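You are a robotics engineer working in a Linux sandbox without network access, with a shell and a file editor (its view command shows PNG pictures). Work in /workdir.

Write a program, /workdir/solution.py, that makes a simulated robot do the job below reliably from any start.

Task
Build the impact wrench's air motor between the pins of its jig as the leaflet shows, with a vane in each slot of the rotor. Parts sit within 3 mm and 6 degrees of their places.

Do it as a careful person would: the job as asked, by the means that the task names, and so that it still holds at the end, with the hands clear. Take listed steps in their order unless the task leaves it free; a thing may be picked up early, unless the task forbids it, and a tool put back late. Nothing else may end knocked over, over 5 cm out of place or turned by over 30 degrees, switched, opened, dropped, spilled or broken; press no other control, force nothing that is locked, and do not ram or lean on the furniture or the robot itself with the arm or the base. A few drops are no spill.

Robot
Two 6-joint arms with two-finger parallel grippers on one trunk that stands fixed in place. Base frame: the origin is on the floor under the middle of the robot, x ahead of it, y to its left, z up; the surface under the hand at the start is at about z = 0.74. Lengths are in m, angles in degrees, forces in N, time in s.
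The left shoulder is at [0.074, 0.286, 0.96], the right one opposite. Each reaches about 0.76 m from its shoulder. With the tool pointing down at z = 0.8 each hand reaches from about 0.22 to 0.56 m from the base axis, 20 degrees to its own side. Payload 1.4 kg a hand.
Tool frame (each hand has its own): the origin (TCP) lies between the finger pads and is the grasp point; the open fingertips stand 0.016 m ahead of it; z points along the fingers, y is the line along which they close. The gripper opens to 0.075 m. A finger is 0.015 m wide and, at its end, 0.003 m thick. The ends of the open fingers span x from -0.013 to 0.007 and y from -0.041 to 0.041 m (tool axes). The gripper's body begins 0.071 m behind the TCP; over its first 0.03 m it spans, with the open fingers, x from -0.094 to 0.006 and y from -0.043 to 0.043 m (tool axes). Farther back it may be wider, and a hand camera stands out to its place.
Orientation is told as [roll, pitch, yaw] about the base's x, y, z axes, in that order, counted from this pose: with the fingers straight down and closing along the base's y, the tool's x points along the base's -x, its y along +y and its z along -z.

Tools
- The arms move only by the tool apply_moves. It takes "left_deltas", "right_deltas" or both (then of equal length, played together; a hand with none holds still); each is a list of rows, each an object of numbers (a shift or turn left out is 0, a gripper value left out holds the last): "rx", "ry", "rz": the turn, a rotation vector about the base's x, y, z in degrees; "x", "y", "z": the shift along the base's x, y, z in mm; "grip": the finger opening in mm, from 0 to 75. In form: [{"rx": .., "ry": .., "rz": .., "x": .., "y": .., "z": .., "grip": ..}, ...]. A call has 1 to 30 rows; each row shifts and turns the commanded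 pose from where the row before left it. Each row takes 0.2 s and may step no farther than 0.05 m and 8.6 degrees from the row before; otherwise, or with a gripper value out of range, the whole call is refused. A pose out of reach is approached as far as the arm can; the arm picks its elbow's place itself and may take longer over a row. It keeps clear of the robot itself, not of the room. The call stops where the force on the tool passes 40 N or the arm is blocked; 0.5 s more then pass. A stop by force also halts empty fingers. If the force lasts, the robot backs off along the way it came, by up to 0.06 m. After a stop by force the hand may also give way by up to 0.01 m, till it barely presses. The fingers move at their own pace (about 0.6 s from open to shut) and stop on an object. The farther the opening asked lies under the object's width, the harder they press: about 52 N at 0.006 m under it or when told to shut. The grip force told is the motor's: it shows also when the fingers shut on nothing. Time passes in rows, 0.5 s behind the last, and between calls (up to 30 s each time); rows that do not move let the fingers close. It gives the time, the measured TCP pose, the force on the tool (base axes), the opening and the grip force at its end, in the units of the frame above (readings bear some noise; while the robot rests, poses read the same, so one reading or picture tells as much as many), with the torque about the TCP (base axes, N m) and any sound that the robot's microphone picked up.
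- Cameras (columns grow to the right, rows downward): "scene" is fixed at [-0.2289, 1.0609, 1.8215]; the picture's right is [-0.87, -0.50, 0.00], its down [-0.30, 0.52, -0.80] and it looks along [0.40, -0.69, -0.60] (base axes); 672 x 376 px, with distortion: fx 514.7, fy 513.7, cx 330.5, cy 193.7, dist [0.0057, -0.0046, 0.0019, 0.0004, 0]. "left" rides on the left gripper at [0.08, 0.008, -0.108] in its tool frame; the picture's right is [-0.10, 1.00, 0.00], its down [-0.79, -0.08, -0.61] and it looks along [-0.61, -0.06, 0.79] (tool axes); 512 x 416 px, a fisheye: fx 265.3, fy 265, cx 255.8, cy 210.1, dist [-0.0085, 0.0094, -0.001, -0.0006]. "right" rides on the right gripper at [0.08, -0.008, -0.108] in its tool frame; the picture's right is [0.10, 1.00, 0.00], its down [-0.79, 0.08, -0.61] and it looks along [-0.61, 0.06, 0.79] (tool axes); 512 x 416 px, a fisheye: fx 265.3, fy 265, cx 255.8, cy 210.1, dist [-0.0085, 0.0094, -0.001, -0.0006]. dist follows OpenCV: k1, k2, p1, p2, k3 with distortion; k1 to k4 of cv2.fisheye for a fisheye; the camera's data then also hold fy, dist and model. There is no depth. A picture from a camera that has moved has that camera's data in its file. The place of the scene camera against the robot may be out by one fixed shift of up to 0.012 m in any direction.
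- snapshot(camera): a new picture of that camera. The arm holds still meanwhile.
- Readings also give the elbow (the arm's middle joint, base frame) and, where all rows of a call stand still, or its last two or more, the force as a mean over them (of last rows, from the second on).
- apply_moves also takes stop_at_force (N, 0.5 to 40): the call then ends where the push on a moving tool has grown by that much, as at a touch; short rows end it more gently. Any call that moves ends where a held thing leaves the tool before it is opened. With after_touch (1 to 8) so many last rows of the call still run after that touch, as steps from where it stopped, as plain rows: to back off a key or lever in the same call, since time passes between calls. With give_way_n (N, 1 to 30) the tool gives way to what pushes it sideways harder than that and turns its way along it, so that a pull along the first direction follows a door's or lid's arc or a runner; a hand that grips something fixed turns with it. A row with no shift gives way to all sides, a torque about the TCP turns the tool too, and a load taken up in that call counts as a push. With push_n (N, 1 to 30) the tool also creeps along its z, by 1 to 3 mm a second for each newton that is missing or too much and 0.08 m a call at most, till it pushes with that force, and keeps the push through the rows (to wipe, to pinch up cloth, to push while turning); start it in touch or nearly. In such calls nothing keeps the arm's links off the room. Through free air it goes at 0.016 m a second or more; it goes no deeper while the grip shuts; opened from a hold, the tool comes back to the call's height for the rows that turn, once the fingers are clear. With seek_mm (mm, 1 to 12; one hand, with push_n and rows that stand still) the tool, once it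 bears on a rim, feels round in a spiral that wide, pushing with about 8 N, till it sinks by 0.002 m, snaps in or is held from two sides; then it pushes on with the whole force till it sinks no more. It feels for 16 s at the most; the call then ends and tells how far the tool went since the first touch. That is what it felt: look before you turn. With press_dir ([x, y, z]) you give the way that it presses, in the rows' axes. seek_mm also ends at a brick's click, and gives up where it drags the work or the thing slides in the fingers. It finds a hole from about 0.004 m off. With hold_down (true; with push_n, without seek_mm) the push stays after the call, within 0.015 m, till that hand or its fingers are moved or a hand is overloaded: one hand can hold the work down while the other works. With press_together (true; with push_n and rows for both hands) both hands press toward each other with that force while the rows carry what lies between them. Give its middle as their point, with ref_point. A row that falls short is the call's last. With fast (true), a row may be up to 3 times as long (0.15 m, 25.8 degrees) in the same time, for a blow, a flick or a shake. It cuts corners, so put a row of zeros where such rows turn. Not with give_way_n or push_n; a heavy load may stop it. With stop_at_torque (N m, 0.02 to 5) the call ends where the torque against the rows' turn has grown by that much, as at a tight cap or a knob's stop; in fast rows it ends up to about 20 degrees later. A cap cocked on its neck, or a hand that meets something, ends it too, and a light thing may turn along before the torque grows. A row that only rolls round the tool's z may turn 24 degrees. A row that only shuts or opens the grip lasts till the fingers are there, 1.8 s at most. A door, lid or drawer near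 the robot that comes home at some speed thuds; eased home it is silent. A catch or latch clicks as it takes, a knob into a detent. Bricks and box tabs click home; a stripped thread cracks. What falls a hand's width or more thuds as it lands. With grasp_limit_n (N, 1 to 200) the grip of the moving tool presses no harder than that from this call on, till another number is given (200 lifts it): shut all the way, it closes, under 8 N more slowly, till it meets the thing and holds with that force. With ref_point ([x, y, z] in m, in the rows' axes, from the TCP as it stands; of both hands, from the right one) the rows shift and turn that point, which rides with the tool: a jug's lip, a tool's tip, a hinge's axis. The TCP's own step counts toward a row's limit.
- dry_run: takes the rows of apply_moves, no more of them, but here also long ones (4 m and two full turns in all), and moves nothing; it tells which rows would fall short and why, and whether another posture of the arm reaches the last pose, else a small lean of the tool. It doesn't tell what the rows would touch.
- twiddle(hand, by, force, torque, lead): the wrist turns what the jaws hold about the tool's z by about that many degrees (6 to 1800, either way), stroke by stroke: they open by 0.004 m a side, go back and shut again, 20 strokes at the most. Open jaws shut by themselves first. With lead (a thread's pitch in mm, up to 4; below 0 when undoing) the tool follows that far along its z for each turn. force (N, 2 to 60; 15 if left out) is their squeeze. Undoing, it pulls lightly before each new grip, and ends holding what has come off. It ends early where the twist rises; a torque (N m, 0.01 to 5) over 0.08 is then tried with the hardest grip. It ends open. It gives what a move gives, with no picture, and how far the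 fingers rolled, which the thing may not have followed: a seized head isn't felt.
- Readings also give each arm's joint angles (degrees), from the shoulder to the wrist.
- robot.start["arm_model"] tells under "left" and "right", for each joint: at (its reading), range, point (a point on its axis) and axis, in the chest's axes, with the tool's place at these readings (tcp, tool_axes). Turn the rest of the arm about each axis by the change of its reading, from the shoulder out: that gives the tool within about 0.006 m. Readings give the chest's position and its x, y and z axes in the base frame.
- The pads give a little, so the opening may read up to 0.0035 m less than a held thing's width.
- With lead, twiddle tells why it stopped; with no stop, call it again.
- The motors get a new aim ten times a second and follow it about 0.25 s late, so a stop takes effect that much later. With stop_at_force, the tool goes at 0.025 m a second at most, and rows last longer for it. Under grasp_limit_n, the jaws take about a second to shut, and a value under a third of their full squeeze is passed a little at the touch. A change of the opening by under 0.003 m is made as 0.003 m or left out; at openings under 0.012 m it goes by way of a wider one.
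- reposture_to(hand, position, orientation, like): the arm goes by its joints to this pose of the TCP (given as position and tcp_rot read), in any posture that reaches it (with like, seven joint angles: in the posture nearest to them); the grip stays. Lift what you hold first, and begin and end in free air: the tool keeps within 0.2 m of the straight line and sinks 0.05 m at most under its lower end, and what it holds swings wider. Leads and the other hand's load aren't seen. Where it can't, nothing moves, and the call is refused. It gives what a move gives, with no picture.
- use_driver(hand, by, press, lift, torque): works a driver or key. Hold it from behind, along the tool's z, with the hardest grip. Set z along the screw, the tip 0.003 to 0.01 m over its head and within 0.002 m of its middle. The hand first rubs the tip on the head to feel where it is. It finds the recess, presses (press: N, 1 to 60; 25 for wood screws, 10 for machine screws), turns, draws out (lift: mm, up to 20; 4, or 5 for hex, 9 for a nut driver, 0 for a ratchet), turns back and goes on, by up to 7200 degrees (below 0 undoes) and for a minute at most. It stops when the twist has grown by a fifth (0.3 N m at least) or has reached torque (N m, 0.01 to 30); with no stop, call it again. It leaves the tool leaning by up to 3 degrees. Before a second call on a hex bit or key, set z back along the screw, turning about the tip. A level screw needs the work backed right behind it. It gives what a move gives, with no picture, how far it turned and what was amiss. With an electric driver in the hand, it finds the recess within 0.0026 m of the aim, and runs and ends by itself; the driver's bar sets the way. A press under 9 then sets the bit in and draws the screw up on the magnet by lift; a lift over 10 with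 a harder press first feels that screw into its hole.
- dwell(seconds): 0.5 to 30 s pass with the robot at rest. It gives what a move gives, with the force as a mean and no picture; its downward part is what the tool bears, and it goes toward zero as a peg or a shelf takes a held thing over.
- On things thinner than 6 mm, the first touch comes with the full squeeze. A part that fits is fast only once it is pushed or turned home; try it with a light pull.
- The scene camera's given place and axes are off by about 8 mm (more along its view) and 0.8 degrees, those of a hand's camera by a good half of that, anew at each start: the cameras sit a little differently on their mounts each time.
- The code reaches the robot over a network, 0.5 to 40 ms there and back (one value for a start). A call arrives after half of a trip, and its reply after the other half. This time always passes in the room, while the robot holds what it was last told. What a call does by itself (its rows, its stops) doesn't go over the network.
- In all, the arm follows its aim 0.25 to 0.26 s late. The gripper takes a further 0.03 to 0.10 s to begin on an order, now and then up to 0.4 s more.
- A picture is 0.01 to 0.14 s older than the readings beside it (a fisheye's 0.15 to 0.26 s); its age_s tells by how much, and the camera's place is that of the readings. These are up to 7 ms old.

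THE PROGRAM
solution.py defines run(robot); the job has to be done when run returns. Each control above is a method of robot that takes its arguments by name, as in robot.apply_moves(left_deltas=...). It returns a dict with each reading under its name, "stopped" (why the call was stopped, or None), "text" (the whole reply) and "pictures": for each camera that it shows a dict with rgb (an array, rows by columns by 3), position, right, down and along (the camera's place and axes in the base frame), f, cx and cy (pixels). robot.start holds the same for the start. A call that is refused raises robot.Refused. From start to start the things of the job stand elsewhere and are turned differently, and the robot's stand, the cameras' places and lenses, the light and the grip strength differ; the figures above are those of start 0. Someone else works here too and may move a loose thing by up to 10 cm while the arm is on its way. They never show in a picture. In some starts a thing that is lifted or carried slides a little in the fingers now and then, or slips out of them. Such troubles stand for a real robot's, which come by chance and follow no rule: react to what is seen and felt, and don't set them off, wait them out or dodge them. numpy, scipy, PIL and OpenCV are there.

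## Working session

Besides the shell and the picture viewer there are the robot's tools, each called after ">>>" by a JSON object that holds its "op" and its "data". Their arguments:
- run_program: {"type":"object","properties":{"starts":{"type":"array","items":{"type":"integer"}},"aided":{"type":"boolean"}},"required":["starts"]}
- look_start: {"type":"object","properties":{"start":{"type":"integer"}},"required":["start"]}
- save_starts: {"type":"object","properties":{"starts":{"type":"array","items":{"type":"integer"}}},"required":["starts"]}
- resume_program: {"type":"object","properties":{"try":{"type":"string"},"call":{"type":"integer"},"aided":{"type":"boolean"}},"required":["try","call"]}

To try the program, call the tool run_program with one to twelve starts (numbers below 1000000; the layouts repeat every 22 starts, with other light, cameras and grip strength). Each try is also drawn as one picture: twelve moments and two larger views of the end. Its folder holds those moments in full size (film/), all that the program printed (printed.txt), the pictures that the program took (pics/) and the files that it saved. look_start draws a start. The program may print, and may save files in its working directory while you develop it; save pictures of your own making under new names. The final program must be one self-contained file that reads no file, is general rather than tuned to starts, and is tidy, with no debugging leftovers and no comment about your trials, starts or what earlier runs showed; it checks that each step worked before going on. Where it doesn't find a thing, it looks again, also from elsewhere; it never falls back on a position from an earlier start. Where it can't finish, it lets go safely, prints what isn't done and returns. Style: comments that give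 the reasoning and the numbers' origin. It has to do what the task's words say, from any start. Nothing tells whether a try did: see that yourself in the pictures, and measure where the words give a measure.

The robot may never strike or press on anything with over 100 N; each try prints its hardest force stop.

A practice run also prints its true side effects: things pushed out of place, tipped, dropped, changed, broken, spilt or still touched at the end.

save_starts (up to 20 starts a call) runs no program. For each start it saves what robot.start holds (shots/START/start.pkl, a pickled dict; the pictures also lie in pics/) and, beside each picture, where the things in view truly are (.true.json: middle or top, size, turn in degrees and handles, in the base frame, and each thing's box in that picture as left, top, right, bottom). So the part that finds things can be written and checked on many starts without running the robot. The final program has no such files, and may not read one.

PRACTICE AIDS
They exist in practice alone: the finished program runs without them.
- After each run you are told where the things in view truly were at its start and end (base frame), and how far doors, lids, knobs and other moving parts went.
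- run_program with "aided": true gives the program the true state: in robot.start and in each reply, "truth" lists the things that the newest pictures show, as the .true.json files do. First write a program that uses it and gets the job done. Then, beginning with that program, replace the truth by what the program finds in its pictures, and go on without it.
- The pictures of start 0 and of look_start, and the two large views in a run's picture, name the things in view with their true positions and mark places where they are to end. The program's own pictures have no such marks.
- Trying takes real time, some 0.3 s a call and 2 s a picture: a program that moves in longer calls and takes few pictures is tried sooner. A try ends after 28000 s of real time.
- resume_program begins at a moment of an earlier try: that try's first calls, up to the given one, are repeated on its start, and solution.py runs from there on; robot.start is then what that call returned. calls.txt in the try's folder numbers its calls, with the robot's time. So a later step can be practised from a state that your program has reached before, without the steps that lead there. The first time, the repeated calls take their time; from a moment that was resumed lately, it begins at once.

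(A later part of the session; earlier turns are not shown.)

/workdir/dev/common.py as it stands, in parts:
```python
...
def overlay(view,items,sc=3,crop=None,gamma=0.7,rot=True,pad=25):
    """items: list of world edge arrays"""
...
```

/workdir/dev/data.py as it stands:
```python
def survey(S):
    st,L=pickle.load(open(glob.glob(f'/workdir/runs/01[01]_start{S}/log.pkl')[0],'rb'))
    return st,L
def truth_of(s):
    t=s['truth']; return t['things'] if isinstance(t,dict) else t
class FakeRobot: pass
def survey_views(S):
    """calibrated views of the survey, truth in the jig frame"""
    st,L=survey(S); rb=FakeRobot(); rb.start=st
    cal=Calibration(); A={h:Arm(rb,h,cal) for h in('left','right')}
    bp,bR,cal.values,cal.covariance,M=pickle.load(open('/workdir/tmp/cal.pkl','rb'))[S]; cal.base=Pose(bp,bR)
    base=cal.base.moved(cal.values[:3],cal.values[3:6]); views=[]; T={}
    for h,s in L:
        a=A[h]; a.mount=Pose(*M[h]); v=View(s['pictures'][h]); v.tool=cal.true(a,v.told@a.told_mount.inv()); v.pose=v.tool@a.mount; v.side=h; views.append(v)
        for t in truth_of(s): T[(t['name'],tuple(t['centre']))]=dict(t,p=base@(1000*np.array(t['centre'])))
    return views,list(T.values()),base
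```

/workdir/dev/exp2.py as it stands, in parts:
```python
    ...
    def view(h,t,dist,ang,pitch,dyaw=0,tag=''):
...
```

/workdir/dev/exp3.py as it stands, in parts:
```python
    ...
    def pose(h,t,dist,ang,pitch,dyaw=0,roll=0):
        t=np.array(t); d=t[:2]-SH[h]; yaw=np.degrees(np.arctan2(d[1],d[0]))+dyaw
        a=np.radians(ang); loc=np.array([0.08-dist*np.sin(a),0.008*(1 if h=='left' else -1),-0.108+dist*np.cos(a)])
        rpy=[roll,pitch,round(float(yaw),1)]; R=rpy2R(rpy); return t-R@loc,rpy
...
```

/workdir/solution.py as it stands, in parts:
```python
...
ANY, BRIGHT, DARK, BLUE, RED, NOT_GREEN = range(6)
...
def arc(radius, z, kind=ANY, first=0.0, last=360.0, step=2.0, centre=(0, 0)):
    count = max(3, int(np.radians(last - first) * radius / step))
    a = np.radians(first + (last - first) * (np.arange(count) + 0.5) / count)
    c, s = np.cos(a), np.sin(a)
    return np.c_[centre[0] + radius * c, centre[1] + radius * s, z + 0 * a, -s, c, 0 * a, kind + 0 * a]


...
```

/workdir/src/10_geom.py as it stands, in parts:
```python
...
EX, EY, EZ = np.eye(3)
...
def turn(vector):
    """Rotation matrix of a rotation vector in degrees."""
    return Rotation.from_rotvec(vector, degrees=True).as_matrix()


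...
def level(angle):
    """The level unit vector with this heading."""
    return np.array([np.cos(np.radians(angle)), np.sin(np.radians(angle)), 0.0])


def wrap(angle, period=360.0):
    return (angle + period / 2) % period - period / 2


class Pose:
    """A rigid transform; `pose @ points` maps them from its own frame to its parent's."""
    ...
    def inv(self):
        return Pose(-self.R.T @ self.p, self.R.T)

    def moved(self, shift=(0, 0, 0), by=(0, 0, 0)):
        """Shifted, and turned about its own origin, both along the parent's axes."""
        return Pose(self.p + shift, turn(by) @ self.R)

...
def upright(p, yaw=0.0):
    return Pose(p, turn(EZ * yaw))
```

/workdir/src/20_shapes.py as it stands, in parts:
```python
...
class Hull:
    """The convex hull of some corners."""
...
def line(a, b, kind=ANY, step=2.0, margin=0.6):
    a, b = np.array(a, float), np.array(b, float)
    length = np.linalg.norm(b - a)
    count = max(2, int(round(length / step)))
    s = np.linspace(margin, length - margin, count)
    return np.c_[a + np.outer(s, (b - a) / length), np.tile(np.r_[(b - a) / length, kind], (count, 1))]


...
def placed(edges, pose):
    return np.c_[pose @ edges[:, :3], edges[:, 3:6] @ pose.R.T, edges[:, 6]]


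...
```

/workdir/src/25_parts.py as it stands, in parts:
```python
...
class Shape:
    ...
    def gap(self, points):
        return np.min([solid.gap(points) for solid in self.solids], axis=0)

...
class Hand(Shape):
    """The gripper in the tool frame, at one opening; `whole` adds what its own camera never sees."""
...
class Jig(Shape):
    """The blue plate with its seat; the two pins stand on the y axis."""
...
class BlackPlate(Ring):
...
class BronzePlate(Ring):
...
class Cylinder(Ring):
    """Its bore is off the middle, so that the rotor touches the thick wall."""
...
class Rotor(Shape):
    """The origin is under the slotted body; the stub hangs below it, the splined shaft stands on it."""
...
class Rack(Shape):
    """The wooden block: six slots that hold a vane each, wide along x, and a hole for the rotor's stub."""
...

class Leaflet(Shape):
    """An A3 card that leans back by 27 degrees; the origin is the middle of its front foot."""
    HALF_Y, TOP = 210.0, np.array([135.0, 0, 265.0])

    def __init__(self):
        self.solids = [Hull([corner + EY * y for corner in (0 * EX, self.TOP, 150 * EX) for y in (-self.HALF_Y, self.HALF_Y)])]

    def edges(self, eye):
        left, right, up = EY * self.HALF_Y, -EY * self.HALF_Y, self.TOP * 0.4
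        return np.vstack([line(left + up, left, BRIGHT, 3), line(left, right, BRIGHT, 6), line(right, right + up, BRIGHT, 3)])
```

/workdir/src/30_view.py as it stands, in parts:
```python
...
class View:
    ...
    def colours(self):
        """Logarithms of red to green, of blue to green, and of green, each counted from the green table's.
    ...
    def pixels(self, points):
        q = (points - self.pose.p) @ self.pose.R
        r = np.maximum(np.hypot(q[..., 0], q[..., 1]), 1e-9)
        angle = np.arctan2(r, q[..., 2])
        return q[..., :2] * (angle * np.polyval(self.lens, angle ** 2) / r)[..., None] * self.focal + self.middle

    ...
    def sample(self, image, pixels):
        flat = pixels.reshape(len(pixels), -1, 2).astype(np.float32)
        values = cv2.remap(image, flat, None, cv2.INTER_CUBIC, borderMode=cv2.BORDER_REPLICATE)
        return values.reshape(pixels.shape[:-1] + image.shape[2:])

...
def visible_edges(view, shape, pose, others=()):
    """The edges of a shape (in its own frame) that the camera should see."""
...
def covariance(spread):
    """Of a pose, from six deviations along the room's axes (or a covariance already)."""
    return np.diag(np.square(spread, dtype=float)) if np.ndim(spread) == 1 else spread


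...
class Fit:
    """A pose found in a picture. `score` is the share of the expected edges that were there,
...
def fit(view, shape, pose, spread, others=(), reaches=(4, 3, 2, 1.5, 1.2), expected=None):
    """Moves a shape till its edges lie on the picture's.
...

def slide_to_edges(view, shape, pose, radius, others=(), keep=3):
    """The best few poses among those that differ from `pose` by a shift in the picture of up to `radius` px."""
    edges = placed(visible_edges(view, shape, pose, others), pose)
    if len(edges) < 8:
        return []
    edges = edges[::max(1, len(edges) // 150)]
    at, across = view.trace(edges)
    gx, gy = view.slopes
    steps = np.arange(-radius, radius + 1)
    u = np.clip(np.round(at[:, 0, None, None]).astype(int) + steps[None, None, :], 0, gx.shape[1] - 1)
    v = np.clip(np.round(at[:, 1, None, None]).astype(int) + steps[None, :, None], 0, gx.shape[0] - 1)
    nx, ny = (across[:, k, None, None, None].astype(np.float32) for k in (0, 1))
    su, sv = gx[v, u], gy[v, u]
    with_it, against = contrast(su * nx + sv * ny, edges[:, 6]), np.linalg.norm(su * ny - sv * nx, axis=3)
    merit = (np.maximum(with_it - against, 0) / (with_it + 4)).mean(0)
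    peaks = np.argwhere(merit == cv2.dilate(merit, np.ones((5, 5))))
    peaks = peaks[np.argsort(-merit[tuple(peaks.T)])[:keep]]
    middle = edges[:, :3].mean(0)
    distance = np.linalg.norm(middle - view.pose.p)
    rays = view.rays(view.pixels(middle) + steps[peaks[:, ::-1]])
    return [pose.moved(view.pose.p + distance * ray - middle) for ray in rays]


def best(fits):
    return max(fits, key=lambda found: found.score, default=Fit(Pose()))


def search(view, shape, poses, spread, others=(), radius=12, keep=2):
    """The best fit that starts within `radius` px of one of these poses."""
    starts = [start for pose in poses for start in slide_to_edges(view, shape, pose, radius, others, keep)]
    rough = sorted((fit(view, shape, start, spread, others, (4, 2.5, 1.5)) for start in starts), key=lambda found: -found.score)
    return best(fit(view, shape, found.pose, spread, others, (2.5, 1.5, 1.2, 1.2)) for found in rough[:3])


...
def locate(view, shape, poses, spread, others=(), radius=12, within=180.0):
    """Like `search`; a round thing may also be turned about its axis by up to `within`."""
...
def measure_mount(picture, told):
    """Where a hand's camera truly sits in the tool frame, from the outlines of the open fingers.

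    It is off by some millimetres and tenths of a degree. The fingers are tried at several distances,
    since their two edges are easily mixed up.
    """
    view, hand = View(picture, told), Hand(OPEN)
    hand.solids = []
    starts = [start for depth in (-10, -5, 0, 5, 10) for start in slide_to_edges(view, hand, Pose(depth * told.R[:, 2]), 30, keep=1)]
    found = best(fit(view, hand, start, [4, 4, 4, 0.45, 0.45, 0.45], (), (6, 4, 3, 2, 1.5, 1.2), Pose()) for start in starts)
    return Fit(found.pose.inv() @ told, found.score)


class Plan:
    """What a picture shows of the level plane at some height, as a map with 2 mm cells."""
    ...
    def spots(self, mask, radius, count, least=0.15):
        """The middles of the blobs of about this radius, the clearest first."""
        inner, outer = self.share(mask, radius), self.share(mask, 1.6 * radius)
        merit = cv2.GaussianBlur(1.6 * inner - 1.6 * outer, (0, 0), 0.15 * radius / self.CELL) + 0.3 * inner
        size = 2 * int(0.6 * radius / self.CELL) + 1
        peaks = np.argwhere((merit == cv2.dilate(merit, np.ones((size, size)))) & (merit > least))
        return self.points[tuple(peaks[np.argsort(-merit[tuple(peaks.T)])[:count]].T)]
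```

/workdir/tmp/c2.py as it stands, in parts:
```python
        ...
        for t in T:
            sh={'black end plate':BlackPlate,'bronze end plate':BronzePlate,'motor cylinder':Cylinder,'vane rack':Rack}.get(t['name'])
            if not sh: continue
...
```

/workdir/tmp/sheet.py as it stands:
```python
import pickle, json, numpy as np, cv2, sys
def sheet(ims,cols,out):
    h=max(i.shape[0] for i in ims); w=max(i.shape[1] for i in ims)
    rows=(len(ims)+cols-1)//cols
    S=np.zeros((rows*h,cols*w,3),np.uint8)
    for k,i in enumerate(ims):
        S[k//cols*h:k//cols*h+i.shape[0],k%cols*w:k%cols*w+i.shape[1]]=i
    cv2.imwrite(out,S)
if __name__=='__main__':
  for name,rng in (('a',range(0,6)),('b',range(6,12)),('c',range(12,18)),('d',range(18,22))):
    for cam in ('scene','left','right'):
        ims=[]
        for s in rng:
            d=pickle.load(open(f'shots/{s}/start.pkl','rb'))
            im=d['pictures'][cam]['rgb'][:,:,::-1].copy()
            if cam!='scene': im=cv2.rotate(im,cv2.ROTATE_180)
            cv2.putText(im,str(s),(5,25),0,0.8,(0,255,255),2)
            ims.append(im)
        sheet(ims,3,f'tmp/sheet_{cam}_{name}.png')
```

```bash
cd /workdir && python - <<'E'
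p='src/25_parts.py'; s=open(p).read()
s=s[:s.index('class Leaflet')]+'''class Leaflet(Shape):
    """The card behind the jig, which leans back by 27 degrees. Others stand in a row with it, so it is
    taken as a long wall; the origin lies on its front foot."""

    def __init__(self):
        self.solids = [Hull([(x, y, z) for x, z in ((0, 0), (135, 265), (150, 0)) for y in (-450, 650)])]

    def edges(self, eye):
        return line(EY * 170, EY * -110, NOT_GREEN, 3)
'''
open(p,'w').write(s)
E
cat > tmp/d1.py <<'E'
exec(open('/workdir/dev/common.py').read())
import time
for S in range(44,66):
    V,T,base=survey_views(S); t0=time.time(); out=[]
    for k in (1,2,3,5,6,7):
        v=V[k]; others=[(Hand(75),v.tool),(Jig(),Pose())]
        f=search(v,Leaflet(),[upright((x,0,0),y) for x in(80,110,140) for y in (-6,0,6)],[15,.1,.1,.1,.1,4],others,radius=12,keep=1)
        out.append(f'{f.score:.2f}/{f.count:2d} {(f.pose.p[0]+f.pose.p[1]*np.tan(np.radians(f.pose.yaw))):3.0f}{f.pose.p[2]:3.0f}{f.pose.yaw:3.0f}')
    print(S-44,' | '.join(out),[tuple(t['p'][:2].round().astype(int).tolist()) for t in T if t['name'] in('black end plate','bronze end plate','motor cylinder')])
E
python tmp/d1.py
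```

```text
0 0.64/93  85 12  2 | 0.61/93  97 -7  2 | 0.61/76  84  8  2 | 0.60/93  99-10  2 | 0.55/93  98 -8  2 | 0.57/73  80 12  2 [(-95, 132), (-107, -29), (34, 143)]
1 0.58/82 105 -4  0 | 0.60/84  96  5  0 | 0.56/62 101 -1 -0 | 0.58/93  85 19 -0 | 0.59/85 120-17 -0 | 0.60/77  84 15  0 [(-121, 31), (-24, 138), (-111, 214)]
2 0.60/93  90 12 -1 | 0.56/93  94  6 -1 | 0.58/74  93  5 -1 | 0.64/93  94  7 -1 | 0.63/89  93  7 -1 | 0.62/77 118-22 -1 [(-143, 105), (-7, 189), (-140, -43)]
3 0.57/93  75 10  0 | 0.53/93  82 -1  0 | 0.56/74  83 -5  0 | 0.59/93  89-15  0 | 0.55/93  91-14  0 | 0.54/78  75  6  0 [(-127, 193), (-97, 27), (-2, 108)]
4 0.60/93  91 15  0 | 0.59/93 115-16  0 | 0.58/74 119-19  0 | 0.59/93  97  8 -0 | 0.57/93 109 -8 -0 | 0.59/71  93  8 -0 [(-127, 200), (-98, 50), (18, 139)]
5 0.62/93  76 -1 -2 | 0.63/93  77 -2 -2 | 0.62/85  76 -3 -2 | 0.66/93  75 -4 -2 | 0.62/83  79 -7 -3 | 0.63/85  81-11 -2 [(-47, 64), (-140, 11), (-71, 194)]
6 0.58/93  89 15 -0 | 0.59/93 106 -3 -0 | 0.59/66 111 -8 -0 | 0.61/93 107 -7  0 | 0.57/93 117-15  0 | 0.57/71 104 -2  0 [(-143, 25), (29, 170), (-66, 146)]
7 0.61/93  96 10  1 | 0.60/93  96 11  1 | 0.59/69  88 15  1 | 0.59/93 113 -9  1 | 0.58/87 121-16  1 | 0.59/62 110 -5  1 [(-124, 64), (-170, -105), (32, 183)]
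8 0.55/93  93 13 -0 | 0.51/93  92 11  0 | 0.54/72  91  9 -0 | 0.60/93  93 13 -0 | 0.57/93 115-15 -0 | 0.56/72  94  8 -0 [(-2, 251), (-132, 6), (-9, 139)]
9 0.64/93  96 10  0 | 0.60/93 115-16  0 | 0.59/76  89 11  0 | 0.65/93  94 15  0 | 0.63/93 112-12 -0 | 0.63/77  90 12  0 [(-121, 232), (8, 154), (-158, -26)]
10 0.62/93 107 -7  0 | 0.59/93  93 12  0 | 0.59/70  90 12  0 | 0.56/93  92 17  0 | 0.52/93 113-14  0 | 0.52/65 116-18  0 [(-38, 153), (-62, 258), (52, 206)]
11 0.61/93 101  2  0 | 0.61/93  91 12  0 | 0.61/74  92  9 -0 | 0.55/93  97  6 -0 | 0.51/93  92 13 -0 | 0.53/75 109 -9  0 [(-44, 142), (-131, 36), (43, 155)]
12 0.61/93  92 -2 -3 | 0.57/93  98 -8 -3 | 0.57/69 108-20 -3 | 0.56/93  93 -6 -3 | 0.54/93  87  7 -3 | 0.53/69  93 -3 -3 [(-81, 143), (-72, 284), (32, 213)]
13 0.58/71  94  7 -0 | 0.60/74 124-19  0 | 0.57/40 127-22 -0 | 0.50/76 107 -7  0 | 0.50/77 126-22  0 | 0.53/49 123-19  0 [(-89, 202), (-80, 112), (52, 204)]
14 0.55/93  94 11  1 | 0.56/84 122-18  1 | 0.55/62  86 14  1 | 0.53/93  97  9  1 | 0.52/93 120-16  0 | 0.50/67 129-23  1 [(-124, 58), (-116, 184), (39, 107)]
15 0.52/93 107 -8 -0 | 0.50/93 109 -7 -0 | 0.50/67  89 13 -0 | 0.59/93 109-12 -0 | 0.57/93 106 -2 -1 | 0.57/68 106 -4 -1 [(-83, 121), (41, 132), (-99, 1)]
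16 0.64/93  90 11  0 | 0.65/93 103 -8  1 | 0.62/69 112-17  0 | 0.63/93 108-20  0 | 0.61/90 111-16  0 | 0.60/78 116-22  0 [(-127, 76), (-25, 276), (-28, 159)]
17 0.60/93 107 -8  2 | 0.58/93 117-16  2 | 0.57/71 109 -8  2 | 0.62/93  95 10  2 | 0.61/82 118-15  1 | 0.60/86 122-20  2 [(-55, 119), (-46, 220), (-106, 0)]
18 0.63/93  93 -7 -2 | 0.62/93 101-15 -2 | 0.61/72  94 -7 -3 | 0.60/93  97-15 -3 | 0.57/93 101-16 -3 | 0.56/75 106-21 -3 [(-111, 106), (-2, 121), (-105, 20)]
19 0.60/93  99  4  0 | 0.56/93 105 -6  0 | 0.59/68 107 -7  0 | 0.58/93  99  4  0 | 0.57/93 108 -7 -0 | 0.55/68 105 -4 -0 [(-124, 190), (-73, -27), (49, 209)]
20 0.59/93  90 14  0 | 0.59/88  93 11  0 | 0.59/63 106 -6 -0 | 0.60/93  88 17  0 | 0.58/87 112-10 -0 | 0.59/66 115-12 -0 [(-67, 97), (-133, -26), (-10, 256)]
21 0.58/93  97-14 -0 | 0.56/92  96-10 -0 | 0.44/64  81  4 -0 | 0.54/93  75 15 -0 | 0.48/93  75 13 -0 | 0.52/61 111-24 -0 [(-123, 24), (19, 142), (-88, 238)]
```

```bash
cd /workdir && python - <<'E'
p='src/30_view.py'; s=open(p).read()
s=s.replace('''def slide_to_edges(view, shape, pose, radius, others=(), keep=3):''','''def slide_to_edges(view, shape, pose, spread, others, radius, keep):''')
s=s.replace('''    distance = np.linalg.norm(middle - view.pose.p)
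    rays = view.rays(view.pixels(middle) + steps[peaks[:, ::-1]])
    return [pose.moved(view.pose.p + distance * ray - middle) for ray in rays]
''','''    rays = view.rays(view.pixels(middle) + steps[peaks[:, ::-1]])
    # Along each ray, the place that the spread makes likeliest.
    weighted = np.linalg.solve(covariance(spread)[:3, :3], rays.T).T
    distances = weighted @ (middle - view.pose.p) / (weighted * rays).sum(1)
    return [pose.moved(view.pose.p + distance * ray - middle) for distance, ray in zip(distances, rays)]
''')
s=s.replace("slide_to_edges(view, shape, pose, radius, others, keep)]","slide_to_edges(view, shape, pose, spread, others, radius, keep)]")
s=s.replace('''    starts = [start for depth in (-10, -5, 0, 5, 10) for start in slide_to_edges(view, hand, Pose(depth * told.R[:, 2]), 30, keep=1)]
    found = best(fit(view, hand, start, [4, 4, 4, 0.45, 0.45, 0.45], (), (6, 4, 3, 2, 1.5, 1.2), Pose()) for start in starts)
''','''    spread = [4, 4, 4, 0.45, 0.45, 0.45]
    starts = [start for depth in (-10, -5, 0, 5, 10)
              for start in slide_to_edges(view, hand, Pose(depth * told.R[:, 2]), spread, (), 30, 1)]
    found = best(fit(view, hand, start, spread, (), (6, 4, 3, 2, 1.5, 1.2), Pose()) for start in starts)
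''')
open(p,'w').write(s)
E
cat > tmp/d2.py <<'E'
exec(open('/workdir/dev/common.py').read())
import time
shapes={'black end plate':BlackPlate(),'motor cylinder':Cylinder(),'bronze end plate':BronzePlate()}
for S in map(int,sys.argv[1:]):
    V,T,base=survey_views(S+44); t0=time.time()
    lf=best(search(v,Leaflet(),[upright((x,0,0),y) for x in(80,110,140) for y in (-6,0,6)],[15,.1,.1,.1,.1,4],[(Hand(75),v.tool),(Jig(),Pose())],radius=12,keep=1) for v in (V[2],V[6]))
    t1=time.time(); R=defaultdict=__import__('collections').defaultdict(list)
    for k,v in enumerate(V):
        others=[(Hand(75),v.tool),(Jig(),Pose()),(Leaflet(),lf.pose)]
        pl=Plan(v,(-300,-300),(440,720),12,others); u,b,l=pl.colours.transpose(2,0,1)
        for sp in pl.spots((u>.1)|(b>.12)|(l<-.7),29,5,0.5):
            near=[t for t in T if np.linalg.norm((t['p']-sp)[:2])<30]; nm=near[0]['name'] if near else 'other'
            for n,sh in shapes.items():
                f=locate(v,sh,[upright(sp*[1,1,0])],[15,15,3,1,1,30],others)
                R[n,nm==n].append((round(f.score,2),k,f.count,nm,round(wrap(f.pose.yaw-near[0]['yaw'],sh.SYMMETRY)) if nm==n else None))
    print(S,'leaflet',lf.pose.p.round(),round(lf.pose.yaw,1),round(t1-t0,1),round(time.time()-t1,1))
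    for n in shapes: print('  ',n[:6],' '.join(f'{a[0]:.2f}:{a[4]}' for a in sorted(R[n,True])[::-1]),'| false',[(float(a[0]),a[2],a[3][:6]) for a in sorted(R[n,False])[::-1][:2]])
E
export OMP_NUM_THREADS=1 OPENBLAS_NUM_THREADS=1; (python tmp/d2.py 0 1 2 3 4 5 > tmp/o1 &  python tmp/d2.py 7 10 13 14 17 21 > tmp/o2; wait; cat tmp/o1 tmp/o2)
```

```text
0 leaflet [92. -0.  0.] 2.1 0.2 11.2
   black  0.82:1 0.78:2 0.77:0 0.74:0 0.68:1 0.63:2 0.62:15 | false [(0.76, 46, 'other'), (0.68, 42, 'other')]
   motor  0.79:2 0.78:2 0.77:-1 0.76:0 0.75:0 0.68:1 0.68:0 | false [(0.38, 146, 'black '), (0.38, 241, 'other')]
   bronze 0.66:1 0.65:0 0.62:-1 0.62:-1 0.59:0 0.58:2 0.48:3 | false [(0.38, 246, 'black '), (0.3, 205, 'black ')]
1 leaflet [101.   5.  -0.] 0.3 0.3 11.7
   black  0.78:1 0.75:-1 0.74:0 0.73:-1 0.70:0 0.67:0 0.67:0 0.62:0 | false [(0.59, 189, 'bronze'), (0.55, 190, 'bronze')]
   motor  0.76:0 0.71:1 0.68:-1 0.66:-3 | false [(0.67, 289, 'other'), (0.58, 290, 'other')]
   bronze 0.61:-1 0.61:1 0.58:1 0.54:0 0.53:-4 | false [(0.45, 43, 'other'), (0.39, 165, 'motor ')]
2 leaflet [93. 12.  8.] -1.0 0.2 11.3
   black  0.80:1 0.79:0 0.75:1 0.70:0 0.67:-1 | false [(0.72, 108, 'bronze'), (0.67, 151, 'bronze')]
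   motor  0.81:0 0.77:1 0.72:-1 0.66:-1 | false [(0.69, 279, 'other'), (0.68, 288, 'other')]
   bronze 0.73:0 0.70:0 0.68:0 0.68:0 0.66:0 0.63:-1 0.62:-2 0.59:0 | false [(0.32, 249, 'black '), (0.3, 209, 'other')]
3 leaflet [77. 10.  5.] 0.1 0.3 11.9
   black  0.69:0 0.65:0 0.64:-1 0.62:13 0.60:0 | false [(0.61, 146, 'bronze'), (0.61, 57, 'other')]
   motor  0.79:0 0.74:0 0.71:0 0.64:-1 0.63:0 0.63:2 0.61:-1 | false [(0.69, 209, 'other'), (0.39, 109, 'black ')]
   bronze 0.63:0 0.62:0 0.62:-2 0.61:0 0.60:1 0.59:0 0.59:-1 0.58:0 | false [(0.5, 67, 'other'), (0.36, 250, 'black ')]
4 leaflet [102.  -3.   1.] 0.1 0.2 10.0
   black  0.75:0 0.68:3 0.65:0 0.60:-3 0.56:-14 | false [(0.85, 19, 'motor '), (0.72, 46, 'other')]
   motor  0.82:0 0.77:0 0.72:1 0.72:0 0.71:1 0.70:-2 0.70:1 0.64:0 | false [(0.38, 149, 'motor '), (0.36, 119, 'black ')]
   bronze 0.62:1 0.61:0 0.58:1 0.57:-3 0.57:2 0.54:1 0.51:1 | false [(0.71, 52, 'other'), (0.64, 51, 'other')]
5 leaflet [75. -4.  1.] -2.3 0.2 11.6
   black  0.84:0 0.81:1 0.79:2 0.78:-1 0.77:1 0.75:1 0.72:0 0.67:-1 | false [(0.59, 187, 'bronze'), (0.58, 181, 'bronze')]
   motor  0.81:1 0.79:1 0.77:0 0.75:0 | false [(0.46, 88, 'other'), (0.39, 43, 'other')]
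   bronze 0.68:0 0.64:0 0.62:-1 0.62:-1 0.61:2 | false [(0.28, 203, 'black '), (0.28, 204, 'motor ')]
7 leaflet [105.  -9.   2.] 0.9 0.2 11.3
   black  0.82:0 0.77:1 0.76:1 0.75:0 0.74:0 0.74:0 0.72:0 0.68:0 | false [(0.6, 187, 'bronze'), (0.6, 190, 'bronze')]
   motor  0.75:0 | false [(0.84, 306, 'other'), (0.73, 290, 'other')]
   bronze 0.67:1 0.66:0 0.60:1 0.59:0 0.58:2 0.56:1 0.56:-1 0.47:1 | false [(0.42, 242, 'black '), (0.38, 243, 'black ')]
10 leaflet [102.  -1.   0.] 0.4 0.2 11.1
   black  0.76:1 0.74:0 0.73:1 0.73:-2 0.66:0 0.65:-3 0.61:1 0.57:34 | false [(0.76, 45, 'other'), (0.62, 182, 'bronze')]
   motor  0.80:-1 0.73:-1 | false [(0.64, 289, 'other'), (0.49, 287, 'other')]
   bronze 0.70:0 0.67:-1 0.65:-2 0.63:0 0.54:0 0.50:2 0.46:1 | false [(0.62, 55, 'other'), (0.39, 243, 'black ')]
13 leaflet [ 94. -18.   9.] 0.3 0.2 12.9
   black  0.80:0 0.77:0 0.71:-1 0.66:-1 0.59:13 0.55:47 0.55:16 0.53:-85 | false [(0.71, 40, 'other'), (0.61, 181, 'bronze')]
   motor  0.75:0 0.65:1 0.63:1 0.59:2 | false [(0.56, 288, 'other'), (0.52, 290, 'other')]
   bronze 0.68:0 0.65:0 0.60:0 0.56:0 0.48:2 0.43:1 0.40:-1 | false [(0.63, 45, 'other'), (0.31, 251, 'motor ')]
14 leaflet [103.  -4.   1.] 0.7 0.2 11.9
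   black  0.77:1 0.75:-1 0.74:0 0.70:1 0.64:0 0.64:-1 0.61:14 0.57:-81 | false [(0.54, 188, 'bronze'), (0.5, 189, 'bronze')]
   motor  0.80:-2 0.71:0 0.65:-1 0.63:1 | false [(0.55, 278, 'other'), (0.44, 289, 'other')]
   bronze 0.65:1 0.62:0 0.59:-1 0.55:1 0.53:0 0.49:0 0.45:2 0.45:-3 | false [(0.38, 240, 'black '), (0.37, 124, 'motor ')]
17 leaflet [101.  10.   6.] 1.5 0.3 10.6
   black  0.81:0 0.81:1 0.81:0 0.77:0 0.76:1 0.75:1 0.71:0 | false [(0.73, 146, 'bronze'), (0.62, 187, 'bronze')]
   motor  0.80:-2 0.70:-3 0.70:0 0.65:0 | false [(0.74, 290, 'other'), (0.42, 180, 'black ')]
   bronze 0.75:1 0.71:0 0.70:1 0.64:-1 0.63:2 0.63:-2 0.63:1 0.63:1 | false [(0.39, 241, 'black '), (0.37, 225, 'black ')]
21 leaflet [88. 11. -1.] -0.1 0.2 11.4
   black  0.78:1 0.74:0 0.70:0 0.68:-1 0.66:1 0.62:1 0.59:-69 0.58:-82 | false [(0.56, 107, 'other'), (0.53, 188, 'bronze')]
   motor  0.76:1 0.73:2 0.70:0 0.64:0 0.64:0 0.47:-67 | false [(0.49, 268, 'other'), (0.47, 290, 'other')]
   bronze 0.66:-1 0.59:-1 0.58:0 0.43:0 0.41:5 | false [(0.32, 251, 'motor '), (0.3, 135, 'other')]
```

```bash
cd /workdir && cat > src/60_find.py <<'E'

# ---------------------------------------------------------------- finding the things
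# Each finder tells what one view shows of a shape, wherever on the table that may be.
# The colours' bounds lie halfway between the green table's and the things', over many kinds of light.

def table_plan(view, height, others):
    return Plan(view, (-320, -340), (460, 760), height, others)


def not_table(colours):
    red, blue, light = np.moveaxis(colours, -1, 0)
    return (red > 0.1) | (blue > 0.12) | (light < -0.7)


def colour_at(view, points):
    return np.median(view.sample(view.colours, view.pixels(points)), axis=0)


def trusted(found, count):
    """A fit of fewer edges than this may be chance."""
    return found if found.count >= count else Fit(found.pose)


def find_jig(view, shape, others):
    """Before the jig is known, the room's frame is the robot's."""
    plan = Plan(view, (280, -250), (440, 560), 8, others)
    red, blue, _ = np.moveaxis(plan.colours, -1, 0)
    return best(trusted(search(view, shape, [upright(spot * [1, 1, 0], yaw) for yaw in (-20, 0, 20)],
                               [20, 20, 20, 3, 3, 20], others, keep=2), 150)
                for spot in plan.spots(blue - 0.5 * red > 0.15, 40, 3))


def find_leaflet(view, shape, others):
    poses = [upright(EX * x, yaw) for x in (80, 110, 140, 170) for yaw in (-6, 0, 6)]
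    found = trusted(search(view, shape, poses, [15, 0.1, 0.1, 0.1, 0.1, 4], others, keep=1), 60)
    return Fit(upright(found.pose.p * [1, 0, 0], found.pose.yaw), found.score, found.count)


def right_shade(view, shape, pose):
    """The two end plates are of one size, but the black one is darker than the table and the bronze one is not."""
    if not isinstance(shape, (BlackPlate, BronzePlate)):
        return True
    return (colour_at(view, pose @ arc(20, shape.HEIGHT)[:, :3])[2] < -0.12) == isinstance(shape, BlackPlate)


def find_ring(view, shape, others):
    plan = table_plan(view, 6 + shape.HEIGHT / 2, others)
    poses = [upright(spot * [1, 1, 0]) for spot in plan.spots(not_table(plan.colours), 29, 5, 0.5)]
    fits = [locate(view, shape, [pose], [15, 15, 3, 1, 1, 30], others) for pose in poses if right_shade(view, shape, pose)]
    return best(trusted(found, 130) for found in fits if right_shade(view, shape, found.pose))


def find_rack(view, shape, others):
    plan = table_plan(view, shape.HEIGHT, others)
    red, blue, _ = np.moveaxis(plan.colours, -1, 0)
    found = best(trusted(search(view, shape, [upright(spot * [1, 1, 0], yaw) for yaw in range(0, 180, 12)],
                                [15, 15, 3, 1, 1, 8], others, radius=16, keep=1), 100)
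                 for spot in plan.spots((red > 0.2) & (blue < -0.06), 60, 3, 0.3))
    # Both ends have the same outline; the vanes, redder than the wood, tell them apart.
    redness = lambda pose: sum(colour_at(view, pose @ line((x, y, 22), (x, y, 42))[:, :3])[0] for x, y in shape.SLOTS)
    return Fit(max((found.pose @ upright((0, 0, 0), yaw) for yaw in (0, 180)), key=redness), found.score, found.count)


def find_rotor(view, shape, others):
    """It stands in the rack's hole; or it stands, lies or leans on the table."""
    racks = [pose for other, pose in others if isinstance(other, Rack)]
    found = best(trusted(locate(view, shape, [pose @ Pose(np.r_[Rack.HOLE, Rack.HEIGHT])], [5, 5, 3, 1.5, 1.5, 30], others), 150)
                 for pose in racks)
    if found.score > CLEARLY:
        return found
    plan = table_plan(view, shape.RADIUS, others)
    fits = [found]
    for spot in plan.spots(not_table(plan.colours), 22, 8, 0.4):
        if min(other.gap(pose.inv() @ (spot * [1, 1, 0.4])) for other, pose in others) > 5:
            poses = [upright(np.r_[spot[:2], shape.STUB])]
            for tilt in (90, 65):
                for way in range(0, 360, 20):
                    R = turn(level(way + 90) * tilt)
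                    poses.append(Pose(spot + EZ * (90 - tilt) / 4 - R[:, 2] * shape.HEIGHT / 2, R))
            fits.append(trusted(locate(view, shape, poses, [15, 15, 4, 10, 10, 10], others), 150))
    return best(fits)


# Shares of a shape's edges that must be there. True fits reach 0.55 to 0.85, false ones hardly 0.4.
SEEN, CLEARLY = 0.45, 0.58
FINDERS = {Jig: find_jig, Leaflet: find_leaflet, BlackPlate: find_ring, BronzePlate: find_ring, Cylinder: find_ring,
           Rack: find_rack, Rotor: find_rotor}
E
cat > tmp/d3.py <<'E'
exec(open('/workdir/dev/common.py').read())
import time
shapes={'leaflet':Leaflet(),'vane rack':Rack(),'motor cylinder':Cylinder(),'bronze end plate':BronzePlate(),'black end plate':BlackPlate(),'slotted rotor':Rotor()}
ims=[]
for S in map(int,sys.argv[2:]):
    V,T,base=survey_views(S+44); known=[(Jig(),Pose())]; msg=f'{S:2d}'
    for n,sh in shapes.items():
        t0=time.time(); F=[FINDERS[type(sh)](v,sh,[(Hand(75),v.tool)]+known) for v in V]; f=best(F)
        if n!='leaflet':
            t=[t for t in T if t['name']==n][0]; mid=EZ*(24.8 if n=='slotted rotor' else sh.HEIGHT/2); e=lambda f:np.linalg.norm(f.pose@mid-t['p'])
            wrong=max([g.score for g in F if e(g)>15]+[0]); right=sum(g.score>SEEN and e(g)<15 for g in F)
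            msg+=f' | {n[:6]} {f.score:.2f} n{right} w{wrong:.2f} e{e(f):.0f} y{wrap(f.pose.yaw-t["yaw"],sh.SYMMETRY or 360):.0f}'
            if n=='slotted rotor':
                msg+=f' tilt {f.pose.tilt:.0f}/{t["tilt"]} {time.time()-t0:.0f}s'
                v=V[F.index(f)]
                if t['p'][2]<40: ims.append(overlay(v,[placed(visible_edges(v,sh,f.pose),f.pose)],400))
        known.append((sh,f.pose))
    print(msg,flush=True)
if ims: sheet(ims,3,f'tmp/{sys.argv[1]}.png')
E
export OMP_NUM_THREADS=1 OPENBLAS_NUM_THREADS=1; (python tmp/d3.py a 0 1 2 3 4 5 6 7 8 9 10 > tmp/o1 &  python tmp/d3.py b 11 12 13 14 15 16 17 18 19 20 21 > tmp/o2; wait; cat tmp/o1 tmp/o2)
```

```text
 0 | vane r 0.81 n6 w0.77 e13 y0 | motor  0.82 n8 w0.00 e10 y-0 | bronze 0.66 n6 w0.48 e11 y1 | black  0.78 n5 w0.39 e9 y2 | slotte 0.81 n5 w0.77 e12 y0 tilt 0/0 3s
 1 | vane r 0.84 n8 w0.00 e6 y-1 | motor  0.76 n7 w0.35 e7 y0 | bronze 0.61 n4 w0.22 e7 y1 | black  0.78 n8 w0.00 e5 y1 | slotte 0.45 n0 w0.45 e310 y14 tilt 82/0 17s
 2 | vane r 0.83 n6 w0.68 e3 y-1 | motor  0.81 n6 w0.32 e4 y0 | bronze 0.73 n8 w0.00 e3 y0 | black  0.80 n5 w0.24 e5 y1 | slotte 0.86 n8 w0.00 e5 y-1 tilt 2/0 1s
 3 | vane r 0.82 n5 w0.51 e9 y0 | motor  0.79 n8 w0.00 e13 y-0 | bronze 0.63 n4 w0.62 e14 y0 | black  0.69 n0 w0.69 e20 y-0 | slotte 0.80 n5 w0.44 e10 y0 tilt 1/0 14s
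 4 | vane r 0.71 n8 w0.00 e5 y-0 | motor  0.82 n8 w0.00 e7 y0 | bronze 0.62 n7 w0.13 e4 y1 | black  0.75 n5 w0.22 e3 y-0 | slotte 0.81 n7 w0.55 e7 y-0 tilt 1/0 3s
 5 | vane r 0.84 n5 w0.49 e12 y1 | motor  0.81 n4 w0.39 e14 y1 | bronze 0.68 n1 w0.68 e18 y0 | black  0.84 n4 w0.81 e15 y-0 | slotte 0.83 n5 w0.79 e12 y0 tilt 1/0 3s
 6 | vane r 0.81 n8 w0.00 e10 y-0 | motor  0.77 n1 w0.77 e15 y-1 | bronze 0.66 n7 w0.23 e13 y-1 | black  0.77 n8 w0.00 e11 y-0 | slotte 0.85 n7 w0.43 e13 y-0 tilt 1/0 6s
 7 | vane r 0.82 n8 w0.00 e9 y-0 | motor  0.36 n0 w0.36 e488 y81 | bronze 0.67 n6 w0.20 e12 y1 | black  0.82 n8 w0.00 e10 y-0 | slotte 0.50 n1 w0.46 e14 y12 tilt 56/62 30s
 8 | vane r 0.81 n7 w0.61 e7 y0 | motor  0.78 n7 w0.37 e8 y-1 | bronze 0.60 n8 w0.00 e9 y0 | black  0.75 n4 w0.66 e13 y-1 | slotte 0.83 n8 w0.00 e9 y-0 tilt 1/0 1s
 9 | vane r 0.91 n5 w0.47 e9 y0 | motor  0.79 n7 w0.40 e8 y-2 | bronze 0.70 n6 w0.43 e5 y1 | black  0.80 n4 w0.21 e9 y1 | slotte 0.76 n1 w0.46 e9 y-0 tilt 1/0 17s
10 | vane r 0.85 n5 w0.79 e13 y0 | motor  0.80 n4 w0.36 e11 y-1 | bronze 0.70 n5 w0.10 e14 y0 | black  0.76 n7 w0.57 e11 y1 | slotte 0.78 n4 w0.77 e15 y0 tilt 1/0 2s
11 | vane r 0.74 n8 w0.00 e6 y0 | motor  0.80 n7 w0.38 e4 y-0 | bronze 0.67 n6 w0.14 e9 y-0 | black  0.76 n6 w0.00 e7 y1 | slotte 0.82 n8 w0.00 e8 y-1 tilt 1/0 1s
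12 | vane r 0.76 n5 w0.76 e18 y-0 | motor  0.75 n0 w0.75 e16 y-0 | bronze 0.68 n0 w0.68 e18 y-0 | black  0.84 n1 w0.84 e18 y0 | slotte 0.82 n6 w0.77 e13 y-0 tilt 1/0 5s
13 | vane r 0.74 n7 w0.28 e7 y-0 | motor  0.75 n6 w0.40 e7 y0 | bronze 0.68 n4 w0.22 e8 y0 | black  0.80 n8 w0.00 e8 y-0 | slotte 0.77 n7 w0.40 e8 y-1 tilt 2/0 5s
14 | vane r 0.75 n8 w0.00 e5 y-0 | motor  0.80 n5 w0.33 e5 y-2 | bronze 0.65 n6 w0.13 e4 y1 | black  0.77 n8 w0.00 e6 y1 | slotte 0.52 n1 w0.52 e33 y18 tilt 55/90 30s
15 | vane r 0.80 n5 w0.60 e12 y0 | motor  0.66 n4 w0.66 e19 y3 | bronze 0.68 n8 w0.00 e8 y-0 | black  0.72 n5 w0.72 e16 y0 | slotte 0.81 n7 w0.00 e14 y0 tilt 1/0 3s
16 | vane r 0.79 n7 w0.52 e6 y0 | motor  0.75 n2 w0.39 e11 y-1 | bronze 0.73 n5 w0.10 e8 y-1 | black  0.79 n5 w0.00 e6 y-1 | slotte 0.82 n8 w0.00 e9 y0 tilt 1/0 1s
17 | vane r 0.89 n7 w0.75 e11 y-0 | motor  0.80 n5 w0.42 e11 y-2 | bronze 0.75 n8 w0.00 e11 y1 | black  0.81 n7 w0.00 e11 y-0 | slotte 0.47 n0 w0.47 e491 y5 tilt 73/79 23s
18 | vane r 0.85 n7 w0.55 e4 y0 | motor  0.81 n8 w0.00 e6 y2 | bronze 0.65 n8 w0.00 e9 y-1 | black  0.83 n6 w0.00 e6 y-1 | slotte 0.53 n2 w0.47 e13 y-29 tilt 98/90 24s
19 | vane r 0.75 n4 w0.70 e14 y-1 | motor  0.75 n7 w0.35 e14 y2 | bronze 0.65 n6 w0.00 e15 y0 | black  0.70 n3 w0.56 e13 y-0 | slotte 0.81 n4 w0.76 e14 y-1 tilt 1/0 4s
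20 | vane r 0.82 n8 w0.00 e5 y0 | motor  0.80 n8 w0.00 e5 y0 | bronze 0.67 n3 w0.23 e6 y-0 | black  0.82 n8 w0.00 e8 y0 | slotte 0.84 n6 w0.47 e9 y0 tilt 1/0 7s
21 | vane r 0.68 n8 w0.00 e4 y0 | motor  0.77 n4 w0.35 e7 y1 | bronze 0.66 n3 w0.19 e2 y-1 | black  0.78 n8 w0.00 e4 y1 | slotte 0.77 n8 w0.00 e2 y-0 tilt 1/0 1s
```

```bash
cd /workdir && cat > tmp/d4.py <<'E'
exec(open('/workdir/dev/common.py').read())
ims=[]
for S in (1,7,14,17,18):
    V,T,base=survey_views(S+44); t=[t for t in T if t['name']=='slotted rotor'][0]
    for k in (1,2,3,4,5,6,7):
        v=V[k]; c=v.pixels(t['p']).astype(int); c=np.clip(c,45,[467,371])
        ims.append(overlay(v,[],2.8,[c[0]-45,c[1]-45,c[0]+45,c[1]+45]))
sheet(ims,7,'tmp/a.png')
E
python tmp/d4.py
```

```text
(no output)
```

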